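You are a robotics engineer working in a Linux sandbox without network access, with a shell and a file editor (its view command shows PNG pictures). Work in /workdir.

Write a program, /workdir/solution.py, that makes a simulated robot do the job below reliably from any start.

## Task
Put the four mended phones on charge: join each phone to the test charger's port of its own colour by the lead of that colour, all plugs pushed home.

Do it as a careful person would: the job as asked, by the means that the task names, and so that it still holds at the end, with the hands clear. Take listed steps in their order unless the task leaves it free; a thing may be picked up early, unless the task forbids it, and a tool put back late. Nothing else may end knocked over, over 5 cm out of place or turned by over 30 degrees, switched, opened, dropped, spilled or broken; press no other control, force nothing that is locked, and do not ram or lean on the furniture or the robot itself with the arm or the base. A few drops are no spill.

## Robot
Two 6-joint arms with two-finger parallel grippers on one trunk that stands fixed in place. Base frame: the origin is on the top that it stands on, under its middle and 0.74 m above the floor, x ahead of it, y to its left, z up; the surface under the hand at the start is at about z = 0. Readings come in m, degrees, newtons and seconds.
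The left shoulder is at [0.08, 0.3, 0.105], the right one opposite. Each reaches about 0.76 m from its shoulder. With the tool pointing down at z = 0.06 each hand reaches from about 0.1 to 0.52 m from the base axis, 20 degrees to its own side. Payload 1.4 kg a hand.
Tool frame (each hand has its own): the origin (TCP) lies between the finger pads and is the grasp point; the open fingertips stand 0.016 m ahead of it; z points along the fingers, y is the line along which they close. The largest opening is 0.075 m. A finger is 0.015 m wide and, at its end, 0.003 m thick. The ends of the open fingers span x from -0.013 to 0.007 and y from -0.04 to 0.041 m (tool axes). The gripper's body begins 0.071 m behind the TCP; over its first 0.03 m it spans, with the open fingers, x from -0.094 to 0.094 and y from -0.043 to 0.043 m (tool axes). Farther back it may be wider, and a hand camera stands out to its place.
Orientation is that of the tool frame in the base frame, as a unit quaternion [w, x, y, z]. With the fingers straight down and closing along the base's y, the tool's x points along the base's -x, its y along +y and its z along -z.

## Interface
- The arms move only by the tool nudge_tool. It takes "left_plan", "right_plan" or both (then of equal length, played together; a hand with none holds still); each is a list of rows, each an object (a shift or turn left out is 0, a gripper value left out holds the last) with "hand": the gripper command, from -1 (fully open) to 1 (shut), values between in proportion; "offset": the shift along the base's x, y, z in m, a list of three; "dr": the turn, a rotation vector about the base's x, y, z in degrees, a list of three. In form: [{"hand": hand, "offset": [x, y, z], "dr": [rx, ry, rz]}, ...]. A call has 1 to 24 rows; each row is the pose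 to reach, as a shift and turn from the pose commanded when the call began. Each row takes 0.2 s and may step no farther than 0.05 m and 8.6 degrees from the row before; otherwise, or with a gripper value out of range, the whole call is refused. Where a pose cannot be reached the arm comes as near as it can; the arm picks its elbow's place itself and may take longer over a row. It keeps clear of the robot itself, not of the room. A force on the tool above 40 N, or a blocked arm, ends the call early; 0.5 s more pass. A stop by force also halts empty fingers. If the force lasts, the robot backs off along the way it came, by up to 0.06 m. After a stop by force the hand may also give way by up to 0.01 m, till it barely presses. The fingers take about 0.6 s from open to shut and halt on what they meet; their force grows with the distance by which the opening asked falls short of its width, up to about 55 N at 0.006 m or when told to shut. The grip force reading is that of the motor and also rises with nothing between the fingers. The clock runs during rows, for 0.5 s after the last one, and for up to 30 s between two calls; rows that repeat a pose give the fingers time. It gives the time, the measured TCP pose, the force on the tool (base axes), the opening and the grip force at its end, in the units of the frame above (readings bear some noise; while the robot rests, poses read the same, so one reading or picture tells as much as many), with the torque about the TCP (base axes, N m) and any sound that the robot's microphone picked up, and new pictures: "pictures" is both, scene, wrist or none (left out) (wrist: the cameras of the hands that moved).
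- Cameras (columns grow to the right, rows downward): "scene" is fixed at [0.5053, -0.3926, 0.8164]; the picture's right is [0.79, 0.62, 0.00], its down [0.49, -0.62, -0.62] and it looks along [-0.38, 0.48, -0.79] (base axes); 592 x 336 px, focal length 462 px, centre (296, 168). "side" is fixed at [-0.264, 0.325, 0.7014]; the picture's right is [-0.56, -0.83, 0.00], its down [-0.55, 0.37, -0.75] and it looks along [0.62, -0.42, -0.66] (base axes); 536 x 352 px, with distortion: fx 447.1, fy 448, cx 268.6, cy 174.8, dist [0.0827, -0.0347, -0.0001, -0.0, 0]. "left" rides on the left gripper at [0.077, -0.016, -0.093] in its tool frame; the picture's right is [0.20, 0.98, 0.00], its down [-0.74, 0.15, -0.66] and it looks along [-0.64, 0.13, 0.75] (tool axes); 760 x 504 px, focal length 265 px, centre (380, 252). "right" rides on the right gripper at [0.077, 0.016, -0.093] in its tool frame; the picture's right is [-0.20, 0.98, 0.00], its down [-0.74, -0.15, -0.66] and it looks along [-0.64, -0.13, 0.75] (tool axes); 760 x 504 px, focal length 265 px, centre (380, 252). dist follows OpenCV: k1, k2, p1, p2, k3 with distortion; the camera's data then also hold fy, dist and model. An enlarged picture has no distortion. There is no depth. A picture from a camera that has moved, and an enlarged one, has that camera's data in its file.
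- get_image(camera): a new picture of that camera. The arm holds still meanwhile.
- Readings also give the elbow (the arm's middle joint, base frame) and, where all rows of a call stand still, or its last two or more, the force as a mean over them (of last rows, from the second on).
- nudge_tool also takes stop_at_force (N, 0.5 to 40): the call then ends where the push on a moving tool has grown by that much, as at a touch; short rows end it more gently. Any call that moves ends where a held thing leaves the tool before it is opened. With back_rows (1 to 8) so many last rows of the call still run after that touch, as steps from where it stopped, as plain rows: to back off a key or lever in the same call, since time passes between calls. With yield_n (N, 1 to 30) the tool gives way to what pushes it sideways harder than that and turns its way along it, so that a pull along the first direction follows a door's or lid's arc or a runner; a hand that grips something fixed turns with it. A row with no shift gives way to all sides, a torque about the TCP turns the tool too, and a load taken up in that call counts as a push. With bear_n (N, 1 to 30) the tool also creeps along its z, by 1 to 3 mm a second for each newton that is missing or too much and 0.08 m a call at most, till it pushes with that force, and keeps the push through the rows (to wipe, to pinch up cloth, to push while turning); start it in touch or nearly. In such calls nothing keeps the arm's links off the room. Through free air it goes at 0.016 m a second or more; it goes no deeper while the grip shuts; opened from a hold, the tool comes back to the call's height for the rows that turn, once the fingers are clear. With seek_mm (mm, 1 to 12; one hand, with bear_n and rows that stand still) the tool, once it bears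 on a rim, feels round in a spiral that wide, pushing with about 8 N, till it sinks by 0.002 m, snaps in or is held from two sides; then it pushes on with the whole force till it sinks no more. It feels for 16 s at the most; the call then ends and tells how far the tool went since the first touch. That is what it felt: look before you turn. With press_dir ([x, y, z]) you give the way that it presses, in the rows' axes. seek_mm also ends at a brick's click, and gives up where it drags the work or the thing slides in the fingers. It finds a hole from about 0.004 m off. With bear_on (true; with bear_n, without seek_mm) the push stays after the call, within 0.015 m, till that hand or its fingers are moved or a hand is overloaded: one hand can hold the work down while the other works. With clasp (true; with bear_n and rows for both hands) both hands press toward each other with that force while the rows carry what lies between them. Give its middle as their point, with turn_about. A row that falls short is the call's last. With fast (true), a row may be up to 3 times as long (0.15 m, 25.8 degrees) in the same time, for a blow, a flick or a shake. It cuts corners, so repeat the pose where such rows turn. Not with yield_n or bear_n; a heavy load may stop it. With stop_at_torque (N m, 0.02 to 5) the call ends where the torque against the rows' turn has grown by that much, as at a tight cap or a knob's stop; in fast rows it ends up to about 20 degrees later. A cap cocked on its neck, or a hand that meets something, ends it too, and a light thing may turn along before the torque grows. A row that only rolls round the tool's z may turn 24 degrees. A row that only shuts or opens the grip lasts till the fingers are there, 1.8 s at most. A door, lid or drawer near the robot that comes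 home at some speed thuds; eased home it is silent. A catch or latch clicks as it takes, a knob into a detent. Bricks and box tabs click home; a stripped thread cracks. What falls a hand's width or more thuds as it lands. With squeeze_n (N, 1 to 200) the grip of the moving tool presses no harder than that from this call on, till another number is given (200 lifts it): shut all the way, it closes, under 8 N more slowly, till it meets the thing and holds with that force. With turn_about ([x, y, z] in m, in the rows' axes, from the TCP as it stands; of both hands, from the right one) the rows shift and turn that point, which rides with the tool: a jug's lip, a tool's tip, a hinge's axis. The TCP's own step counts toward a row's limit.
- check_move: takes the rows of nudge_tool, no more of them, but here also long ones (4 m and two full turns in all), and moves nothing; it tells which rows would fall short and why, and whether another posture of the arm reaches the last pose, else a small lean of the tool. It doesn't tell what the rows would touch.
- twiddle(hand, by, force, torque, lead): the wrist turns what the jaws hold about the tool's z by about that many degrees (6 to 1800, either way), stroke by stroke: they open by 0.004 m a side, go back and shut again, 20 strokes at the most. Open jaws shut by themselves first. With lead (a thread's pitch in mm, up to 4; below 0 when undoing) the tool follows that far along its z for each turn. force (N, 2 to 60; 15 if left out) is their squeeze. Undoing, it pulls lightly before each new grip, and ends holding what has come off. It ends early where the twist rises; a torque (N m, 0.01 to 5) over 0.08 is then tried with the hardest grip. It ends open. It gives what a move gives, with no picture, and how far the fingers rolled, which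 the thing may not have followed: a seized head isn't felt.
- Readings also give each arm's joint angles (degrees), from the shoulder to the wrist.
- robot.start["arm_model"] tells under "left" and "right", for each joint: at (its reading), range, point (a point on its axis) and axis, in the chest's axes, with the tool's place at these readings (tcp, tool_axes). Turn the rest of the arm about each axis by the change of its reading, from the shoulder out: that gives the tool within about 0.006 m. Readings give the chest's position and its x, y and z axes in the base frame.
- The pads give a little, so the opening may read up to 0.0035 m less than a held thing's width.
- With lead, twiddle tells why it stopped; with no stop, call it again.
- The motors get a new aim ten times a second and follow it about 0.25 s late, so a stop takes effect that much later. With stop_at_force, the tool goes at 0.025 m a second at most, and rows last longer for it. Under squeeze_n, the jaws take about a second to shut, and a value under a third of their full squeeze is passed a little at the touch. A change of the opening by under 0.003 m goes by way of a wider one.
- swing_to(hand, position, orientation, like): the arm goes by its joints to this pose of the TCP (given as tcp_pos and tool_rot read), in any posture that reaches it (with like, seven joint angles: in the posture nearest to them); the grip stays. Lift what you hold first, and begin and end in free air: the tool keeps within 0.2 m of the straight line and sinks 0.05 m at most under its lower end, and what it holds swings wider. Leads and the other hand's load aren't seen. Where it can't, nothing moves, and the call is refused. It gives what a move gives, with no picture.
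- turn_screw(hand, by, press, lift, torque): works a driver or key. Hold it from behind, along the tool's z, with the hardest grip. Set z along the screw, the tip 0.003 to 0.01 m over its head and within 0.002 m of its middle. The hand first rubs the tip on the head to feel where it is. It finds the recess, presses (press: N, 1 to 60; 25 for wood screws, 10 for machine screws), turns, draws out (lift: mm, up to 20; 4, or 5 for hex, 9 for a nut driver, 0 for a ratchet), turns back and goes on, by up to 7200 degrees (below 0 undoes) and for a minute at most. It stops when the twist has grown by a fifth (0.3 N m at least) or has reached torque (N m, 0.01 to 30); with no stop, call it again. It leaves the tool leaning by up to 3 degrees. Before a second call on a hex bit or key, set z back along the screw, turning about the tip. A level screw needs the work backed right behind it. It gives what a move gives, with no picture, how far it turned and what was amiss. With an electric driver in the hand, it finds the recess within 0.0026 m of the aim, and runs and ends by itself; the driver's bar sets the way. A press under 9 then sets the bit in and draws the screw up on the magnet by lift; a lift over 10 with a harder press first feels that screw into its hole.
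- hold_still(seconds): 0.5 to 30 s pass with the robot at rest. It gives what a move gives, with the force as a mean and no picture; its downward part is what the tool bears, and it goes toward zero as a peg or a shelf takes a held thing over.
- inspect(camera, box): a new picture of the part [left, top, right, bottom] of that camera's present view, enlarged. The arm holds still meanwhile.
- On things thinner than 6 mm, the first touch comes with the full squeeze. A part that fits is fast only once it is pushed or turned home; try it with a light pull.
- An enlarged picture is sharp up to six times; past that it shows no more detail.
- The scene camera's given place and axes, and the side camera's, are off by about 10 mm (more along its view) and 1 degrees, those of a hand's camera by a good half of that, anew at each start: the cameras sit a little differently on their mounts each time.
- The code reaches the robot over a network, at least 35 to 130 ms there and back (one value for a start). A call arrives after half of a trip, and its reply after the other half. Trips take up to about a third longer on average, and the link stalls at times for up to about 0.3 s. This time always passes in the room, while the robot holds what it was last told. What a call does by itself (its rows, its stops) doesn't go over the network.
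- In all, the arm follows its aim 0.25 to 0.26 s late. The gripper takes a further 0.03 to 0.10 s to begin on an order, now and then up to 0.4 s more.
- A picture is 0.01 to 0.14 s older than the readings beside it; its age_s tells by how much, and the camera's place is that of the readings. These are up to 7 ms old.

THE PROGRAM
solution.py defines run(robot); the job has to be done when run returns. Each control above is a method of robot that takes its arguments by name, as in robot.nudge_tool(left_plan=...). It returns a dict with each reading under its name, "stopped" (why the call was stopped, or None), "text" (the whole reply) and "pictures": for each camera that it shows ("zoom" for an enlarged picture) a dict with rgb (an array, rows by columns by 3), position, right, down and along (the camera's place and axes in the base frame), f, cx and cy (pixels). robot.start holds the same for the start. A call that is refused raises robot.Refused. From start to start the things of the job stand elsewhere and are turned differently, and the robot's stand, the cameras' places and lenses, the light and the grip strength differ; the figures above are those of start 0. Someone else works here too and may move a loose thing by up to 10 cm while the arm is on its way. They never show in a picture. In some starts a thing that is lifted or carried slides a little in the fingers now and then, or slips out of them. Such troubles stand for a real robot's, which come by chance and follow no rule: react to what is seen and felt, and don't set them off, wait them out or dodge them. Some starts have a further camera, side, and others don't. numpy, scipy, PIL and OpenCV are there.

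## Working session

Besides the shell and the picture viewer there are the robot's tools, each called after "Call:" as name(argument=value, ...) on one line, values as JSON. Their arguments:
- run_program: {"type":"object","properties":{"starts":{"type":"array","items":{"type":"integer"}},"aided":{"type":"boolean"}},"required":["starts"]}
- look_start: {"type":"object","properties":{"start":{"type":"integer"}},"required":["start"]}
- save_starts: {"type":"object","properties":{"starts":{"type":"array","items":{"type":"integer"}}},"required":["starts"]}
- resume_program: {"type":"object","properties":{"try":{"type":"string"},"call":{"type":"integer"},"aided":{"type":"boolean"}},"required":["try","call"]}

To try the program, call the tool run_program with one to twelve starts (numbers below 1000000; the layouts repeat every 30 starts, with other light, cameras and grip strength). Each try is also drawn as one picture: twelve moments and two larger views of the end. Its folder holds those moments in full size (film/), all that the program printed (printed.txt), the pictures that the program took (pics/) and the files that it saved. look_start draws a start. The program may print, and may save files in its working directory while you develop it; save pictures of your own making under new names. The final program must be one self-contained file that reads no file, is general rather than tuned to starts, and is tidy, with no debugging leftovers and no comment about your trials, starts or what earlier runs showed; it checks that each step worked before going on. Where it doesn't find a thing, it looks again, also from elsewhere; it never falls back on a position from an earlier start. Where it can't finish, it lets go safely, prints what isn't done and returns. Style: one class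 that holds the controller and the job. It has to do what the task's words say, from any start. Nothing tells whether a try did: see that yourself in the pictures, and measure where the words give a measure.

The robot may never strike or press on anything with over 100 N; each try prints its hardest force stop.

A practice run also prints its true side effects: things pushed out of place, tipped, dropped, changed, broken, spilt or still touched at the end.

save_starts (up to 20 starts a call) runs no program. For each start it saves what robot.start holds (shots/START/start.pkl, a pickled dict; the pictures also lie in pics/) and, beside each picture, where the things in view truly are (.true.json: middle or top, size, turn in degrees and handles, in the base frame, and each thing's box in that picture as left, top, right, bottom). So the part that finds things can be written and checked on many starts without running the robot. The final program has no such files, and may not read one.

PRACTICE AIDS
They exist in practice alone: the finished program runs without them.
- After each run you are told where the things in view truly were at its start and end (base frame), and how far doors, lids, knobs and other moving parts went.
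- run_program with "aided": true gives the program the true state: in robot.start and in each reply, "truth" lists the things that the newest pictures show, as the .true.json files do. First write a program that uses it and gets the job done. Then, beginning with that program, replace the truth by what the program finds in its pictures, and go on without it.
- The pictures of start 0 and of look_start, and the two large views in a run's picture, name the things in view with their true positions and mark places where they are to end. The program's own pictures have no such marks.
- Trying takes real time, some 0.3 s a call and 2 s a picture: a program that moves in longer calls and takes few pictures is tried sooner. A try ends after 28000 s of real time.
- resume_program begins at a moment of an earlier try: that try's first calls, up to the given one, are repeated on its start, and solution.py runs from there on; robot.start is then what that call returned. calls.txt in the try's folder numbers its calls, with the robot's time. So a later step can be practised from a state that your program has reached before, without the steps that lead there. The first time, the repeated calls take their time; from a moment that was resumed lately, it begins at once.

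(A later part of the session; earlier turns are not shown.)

```bash
cd /workdir && sed -n 1640,1879p solution.py
```

```text
        """The best move that takes a lead out of the way: (cost, name of the plug to carry, berth), or None."""
        ahead = order[:order.index(colour)]
        earlier = {other: 10.0 if other not in ahead[1:] else 3.0 for other in ahead + tuple(self.seated())}
        obstacles = [(np.array([[0.03, 0.0]] + [arm["chain"]["points"][0, :2] for arm in self.arms.values()]), 0.7)]
        others = np.zeros((0, 2))
        for other in set(order) - {colour}:
            weight = 4.0 if other in ahead or self.overlaps(colour, other) else 2.0
            obstacles += [(np.vstack([self.shape(other), self.cables[other]]), weight)]
            others = np.vstack([others, obstacles[-1][0]])
            obstacles += [(self.lane(other), 1.5)] * (other in aside)
        handicaps = {name: min(self.setbacks[name], 3) + 1.5 * max(self.shifts[name] - 1, 0)
                     + 5.0 * any(self.crowds(other, name) for other in COLOURS) for name in self.ends(colour)}
        moves = []
        for berth in self.berths(colour):
            cost = self.rate_berth(colour, berth, earlier, obstacles, aside == order[:1])
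            cost += 4.0 * any(cdist(self.shape(colour, berth), self.shape(other)).min() < 0.006 for other in ahead[:1])
            for name in berth:
                place, extra = self.first_step(name, berth, others)
                way = gap(place, self.plugs[name])[0]
                if way > 0.025:
                    moves.append((cost + extra + handicaps[name] - min(way, 0.1), name, {**berth, name: place}))
        return self.first_feasible(sorted(moves, key=lambda move: move[0]))

    def holds(self, name, others):
        """Where the fingers can take a plug's cable, the best places first: (cost, hold, pose of the plug).

        A plug may have been seen the wrong way round; one that is not found is taken to lie a little ahead of the hold.
        """
        own, partner, turns = self.cables[name[0]], partner_of(name), (np.eye(4), level([0, 0, 0], np.pi))
        if name in self.plugs:
            plug = self.plugs[name]
            plug = plug @ turns[len(cable_behind(plug @ turns[1], own)) > 2 * len(cable_behind(plug, own)) + 2]
            pairs = [(hold @ turn, plug) for hold, turn in product(cable_behind(plug, own)[1:12], turns)]
        else:
            pairs = [(hold @ turn, hold @ turn @ frame([0.05, 0, 0]))
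                     for hold, turn in product(straight_parts(own), turns)]
        found = []
        for hold, plug in pairs:
            beside = own[np.abs((own - hold[:2, 3]) @ hold[:2, 1]) > 0.009]
            room = room_round(hold, np.vstack([others, beside] + self.tugged[name[0]]))
            cramped = np.interp(room, [0.004, 0.008, 0.016, 0.03], [40, 12, 3, 0])
            in_air = partner in self.done and name not in self.plugs and gap(hold, self.seat(partner))[0] < 0.11
            if not in_air and self.is_on_bench(hold) and self.grip_for(name, hold, hold):
                found.append((cramped + 25 * gap(hold, plug)[0], hold, plug))
        return sorted(found, key=lambda hold: hold[0])

    def is_on_bench(self, pose):
        return self.depth(pose) > 0.04 and abs(pose[1, 3] - self.middle()[1, 3]) < BENCH

    def rate_tug(self, name, plug, hold, goal, others):
        """What speaks against dragging a cable from a hold to a goal: where its plug ends up and the pull on a port."""
        then, partner = trailed(plug, hold, goal), partner_of(name)
        cost = np.interp(room_round(then, others, np.arange(-0.04, 0.02, 0.01)), [0.015, 0.05], [6, 0])
        cost += sum(np.interp(outside(then, self.span(colour)), [-0.04, 0.02], [12, 0]) for colour in self.seated())
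        cost += 15 * gap(hold, goal)[0] + np.interp(gap(plug, then)[0], [0.015, 0.035], [4, 0])
        cost += np.interp(self.depth(then), [0.0, 0.07, SIDING + 0.02, 0.35], [40, 0, 0, 8])
        cost += 2.0 * (not self.grip_for(name, then)) + 4.0 * (not self.grip_for(name, then, then))
        if partner in self.done:
            seat, slack = self.seat(partner), (CABLE_LENGTH - 0.01 - gap(hold, plug)[0]) * (name in self.plugs)
            strain = gap(goal, seat)[0] - max(slack, gap(hold, seat)[0] + 0.01)
            strain = max(strain, gap(then, seat)[0] - TETHER)
            cost += (strain > 0) * (15.0 + 500 * strain)
        return cost

    def plan_tug(self, name):
        """Where to take a plug's cable and where to drag it to: (pose of the plug, hold, goal, hand, tilt)."""
        others = np.vstack([points for colour, points in self.cables.items() if colour != name[0]]
                           + [self.span(colour) for colour in self.seated()]
                           + [pose[:2, 3] for key, pose in self.plugs.items() if key != name])
        moves, steps = [], np.arange(-0.09, 0.1, 0.03)
        for cost, hold, plug in self.holds(name, others)[:5]:
            for x, y, share in product(steps, steps, (0, 0.4)):
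                goal = level(hold[:3, 3] + [x, y, 0], heading(hold) - share * heading(plug))
                grip = np.hypot(x, y) > 0.035 and self.is_on_bench(goal) and self.grip_for(name, hold, goal)
                if grip:
                    moves.append((cost + self.rate_tug(name, plug, hold, goal, others), (plug, hold, goal, *grip)))
        if not moves:
            raise Trouble("the cable cannot be got at")
        return min(moves, key=lambda move: move[0])[1]

    def unhook(self, colours):
        """Where two leads each lie on the other: the move that undoes their front crossing, or None.

        The plug of the one that is on top there goes back over it, into the loop of the other.
        """
        choices = [(self.way_to(name, place) + min(self.way_to(key, place) for key in self.ends(lower)), name, lower)
                   for upper, lower in permutations(colours, 2) for place in self.overlaps(upper, lower)
                   for name in self.ends(upper)]
        _, name, lower = min(choices)
        shape = self.shape(lower)
        place = level([*(shape[4] + shape[-5]) / 2, 0.004], heading(self.plugs[name]))
        return (name, {name: place}) if self.grip_for(name, self.plugs[name], place) else None

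    def next_move(self):
        """The next move: (name of a plug, berth for its lead or None to plug it in)."""
        order = self.lead_order()
        name = next(iter(self.ends(order[0])))
        movable = [colour for colour in order
                   if sum(self.shifts[colour, kind] for kind in KINDS) < (9 if colour == name[0] else 5)]
        aside = [colour for colour in movable if colour != name[0] and self.blocks(colour, name[0])]
        awkward = not self.grip_for(name, self.plugs[name]) or self.overshoot(self.ends(name[0])) > 0
        if not aside and name[0] in movable and awkward:
            aside = [name[0]]
        for upper in movable * 2:
            if upper not in aside and any(self.overlaps(upper, lower) for lower in aside):
                aside.append(upper)
        free = [colour for colour in aside if not any(self.overlaps(upper, colour) for upper in aside)]
        if aside and not free:
            move = self.unhook(aside)
            if move:
                return move
        moves = [move for move in (self.lay_aside(colour, order, aside) for colour in free or aside) if move]
        return min(moves, key=lambda move: move[0])[1:] if moves else (name, None)

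    # ------------------------------------------------------------ the job

    def make(self, name, berth):
        """Plug a plug in, or take it to its lead's berth; one that cannot be picked up is dragged into the open."""
        plug, place, partner = self.plugs.get(name), berth and berth[name], partner_of(name)
        grip = name in self.plugs and self.snags[name] < 2 and self.grip_for(name, plug, place)
        try:
            if not grip:
                self.snags[name] = 0
                self.setbacks[name] += 1
                self.tug(name)
                return
            self.snags[name] += 1
            self.pick(name, *grip)
            if berth:
                lag = berth[partner][:3, 3] - self.plugs[partner][:3, 3] if partner in berth else np.zeros(3)
                shove = unit(lag) * GIVE * (np.linalg.norm(lag) > 0.025)
                self.put_down(place, shove * [1, shove[1] * self.side_of(name) > 0, 0])
                self.shifts[name] += 1
            else:
                self.insert()
                self.shifts.clear()
        except Trouble as trouble:
            self.setbacks[name] += 1
            if isinstance(trouble, Blocked) and grip and (berth or not self.held):
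                self.barred.append((grip[0], place if self.held else plug))
            self.put_back()
        finally:
            self.scores.clear()
            self.traced.clear()

    def put_back(self):
        """Lay a held plug back where it was picked up, or just let go if it is no longer held properly."""
        with suppress(Trouble):
            if self.held:
                self.check_grip()
                self.put_down(self.plugs[self.held["name"]])
        with suppress(Trouble):
            if self.held:
                self.let_go()

    def choose(self):
        """The next move, once the plugs that it depends on have been seen afresh; None if no loose plug is found."""
        for _ in range(14):
            self.find_missing()
            if not self.plugs:
                return None
            name, berth = self.next_move()
            opening = name[1] == "wide" and not berth
            stale = [key for key in (self.plugs if opening else self.ends(name[0])) if key not in self.scores]
            if stale:
                self.look_for(min(stale, key=lambda key: self.arms[self.looker(self.plugs[key][1, 3])]["parked"]))
            elif (opening or berth or self.is_crossed(name[0])) and name[0] not in self.traced and self.loose()[1:]:
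                self.trace(name[0])
            else:
                break
        return (name, berth) if name in self.plugs else None

    def rescue(self, move):
        """The move that drags a lost plug into view, if that is due before the given move; else that move.

        A loose partner gets its turn first, since moving it tows the lost plug along.
        """
        name, berth = move or (None, None)
        for lost in sorted(self.ports.keys() - self.done - self.plugs.keys()):
            waits = partner_of(lost) == name and (self.shifts[name] > 0 if berth else lost[1] == "wide")
            if (waits or partner_of(lost) not in self.plugs) and self.setbacks[lost] < MOST_SETBACKS / 2:
                return lost, None
        return move

    def check_plugs(self):
        """Look at every plug in its port and push those that have worked loose, till none is left.

        If one was heard to pop out and none shows it, they are pushed in turn till it snaps in again.
        """
        self.shaky = []
        for _ in range(7):
            for name in self.shaky:
                with suppress(Trouble):
                    self.push_again(name)
            names = sorted(self.done, key=lambda name: -self.ports[name][1, 3])
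            self.shaky = [name for name in names if self.is_loose(name)]
            if not self.shaky:
                break
        for name in sorted(self.done):
            if self.latched < len(self.done):
                with suppress(Trouble):
                    self.push_again(name)

    def work(self):
        """Look, choose a move and make it, till none is left to try and a last look finds that no plug has come out."""
        for _ in range(MOST_MOVES):
            move, seated = self.rescue(self.choose()), len(self.done)
            if move is None or self.setbacks[move[0]] > MOST_SETBACKS:
                self.check_plugs()
                if len(self.done) == seated:
                    return
                self.searched = False
                continue
            self.goal = next(iter(self.lead_order()), None)
            self.make(*move)
            for name in (move[0], partner_of(move[0])):
                if name in self.plugs and name not in self.scores:
                    self.look_for(name)
        raise Trouble("too many moves were needed")

    def run(self):
        """Do the job, leave both hands empty and clear, and tell what is not done."""
        try:
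            self.survey()
            self.work()
        except (Trouble, self.robot.Refused) as trouble:
            print(f"Stopped: {trouble}.")
        finally:
            self.put_back()
            for hand, arm in self.arms.items():
                if not arm["parked"]:
                    with suppress(Trouble):
                        self.park(hand)
        home = self.done.difference(self.shaky)
        missing = [f"{kind} {colour}" for colour, kind in product(COLOURS, KINDS) if (colour, kind) not in home]
        print("Not pushed home: " + ", ".join(missing) + "." if missing else "All four phones are on charge.")


def run(robot):
    PhoneCharging(robot).run()
```

```bash
cd /workdir && python3 - <<'E'
import glob,re
for d in sorted(glob.glob('runs/05[23]_start*')):
    s=''.join({'nudge_tool':'n','inspect':'i','get_image':'g'}.get(l.split()[3],'x') for l in open(d+'/calls.txt') if len(l.split())>3)
    rounds=len(re.findall(r'(?:n{1,2}i){8,}',s[-110:]))
    same=open(d+'/solution.py').read()==open('solution.py').read()
    print(d[5:],len(s),'same' if same else 'DIFF',rounds,s[-70:],'|',open(d+'/printed.txt').read().strip()[:40])
E
grep -n "^import\|^from\|^class \|open(\|truth\|pickle\|print(\|imwrite\|\.save(" solution.py; cmp solution.py scratch/final_c.py && echo unchanged
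```

```text
052_start361 359 same 1 inininnnnnnnnngninninninnnnnnnngninninnninininnnnnnnninininininnininin | All four phones are on charge.
052_start363 349 same 1 ninnnnnnnnnnngninninnnnnnnngninninnninininnnnnnnnnnininninnininnininin | All four phones are on charge.
052_start364 364 same 1 ninininnnnnnnngninninnnnnnnngninninnninininnnnnnnnnnninininininnininin | All four phones are on charge.
052_start366 267 same 1 nnnnnnnnngnninninnninininnnnnnngninninnninininnnnnnnninininininnininin | All four phones are on charge.
052_start367 331 same 1 gninnninninnninininnnnnnnngninninninnnninininnnnnnnnninininininnininin | All four phones are on charge.
052_start368 331 same 1 nininnnnnnngninninninnnnnnnngninninnninininnnnnnnnninininninninnininin | All four phones are on charge.
052_start369 326 same 1 nnnngninninnninininnnnnnnnngninnninnnninininnnnnnnnnninininininnininin | All four phones are on charge.
052_start371 318 same 1 innninininnnnnnnngninninnnnnnnngninninnninininnnnnnnnininininininninin | All four phones are on charge.
052_start373 386 same 1 ninnnnnnnngninninninnnnnnnngninninnninininnnnnnnnnnininninninninininin | All four phones are on charge.
052_start374 313 same 1 ninninnninininnnnnnnnnngnninninninnnninininnnnnnninininninninninninnin | All four phones are on charge.
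052_start375 325 same 1 nnnnnnngninninnninininnnnnnnngninninnnninininnnnnnnnninininininnininin | All four phones are on charge.
052_start376 313 same 1 nninininnnnnnnnnngninninnnnnnnngninninnninininnnnnnnninininininnininin | All four phones are on charge.
053_start385 343 same 1 nnnninnnnnngnninninnnnnnnngnninninninnninininnnnnnnininninnininnininin | All four phones are on charge.
053_start388 353 same 1 ninininnnnnnnngninninnnnnnnngninninnninininnnnnnnnnnnininininininninin | All four phones are on charge.
053_start389 311 same 1 nngnninninnninininnnnnnnnnngninninnnninininnnnnnnnnininininninninninin | All four phones are on charge.
053_start390 337 same 1 nnnngnninninnninininnnnnnngnninninnnninininnnnnnninininninninninninnin | All four phones are on charge.
053_start392 370 same 1 nnnnngninnninnninininnnnnnnngninninnnninininnnnnnnnnnininininninininin | All four phones are on charge.
053_start395 324 same 1 nngnninninnninininnnnnnnnngninninnnninininnnnnnnnnnininninnininnininin | All four phones are on charge.
053_start400 373 same 1 ninnnnnnnnnngninninnnnnnnngninninninnninininnnnnnnnininininninninninin | All four phones are on charge.
053_start402 336 same 1 nnninininnnnnnnnnngnninnninnnninininnininnnnnnnnnnninininininninninnin | All four phones are on charge.
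053_start407 417 same 4 nnininininininininnnnnnnnnnnininininininininnnnnnnnnnninininininininin | All four phones are on charge.
053_start409 320 same 1 nngninninnninininnnnnnnnngnninninnnninininnnnnnnnnninininininninninnin | All four phones are on charge.
053_start416 442 same 1 innninininnnnnnnngninninnnnnnnngninninnninininnnnnnnnininininninininin | All four phones are on charge.
053_start417 408 same 1 nininnnnnnnnnnngninninnnnnnnngninninnninininnnnnnnnininninnininnininin | All four phones are on charge.
6:from collections import Counter
7:from contextlib import suppress
8:from itertools import combinations, permutations, product
10:import cv2
11:import numpy as np
12:from scipy.ndimage import map_coordinates
13:from scipy.optimize import least_squares
14:from scipy.spatial.distance import cdist
660:class Trouble(Exception):
664:class Blocked(Trouble):
668:class PhoneCharging:
1866:            print(f"Stopped: {trouble}.")
1875:        print("Not pushed home: " + ", ".join(missing) + "." if missing else "All four phones are on charge.")
unchanged
```

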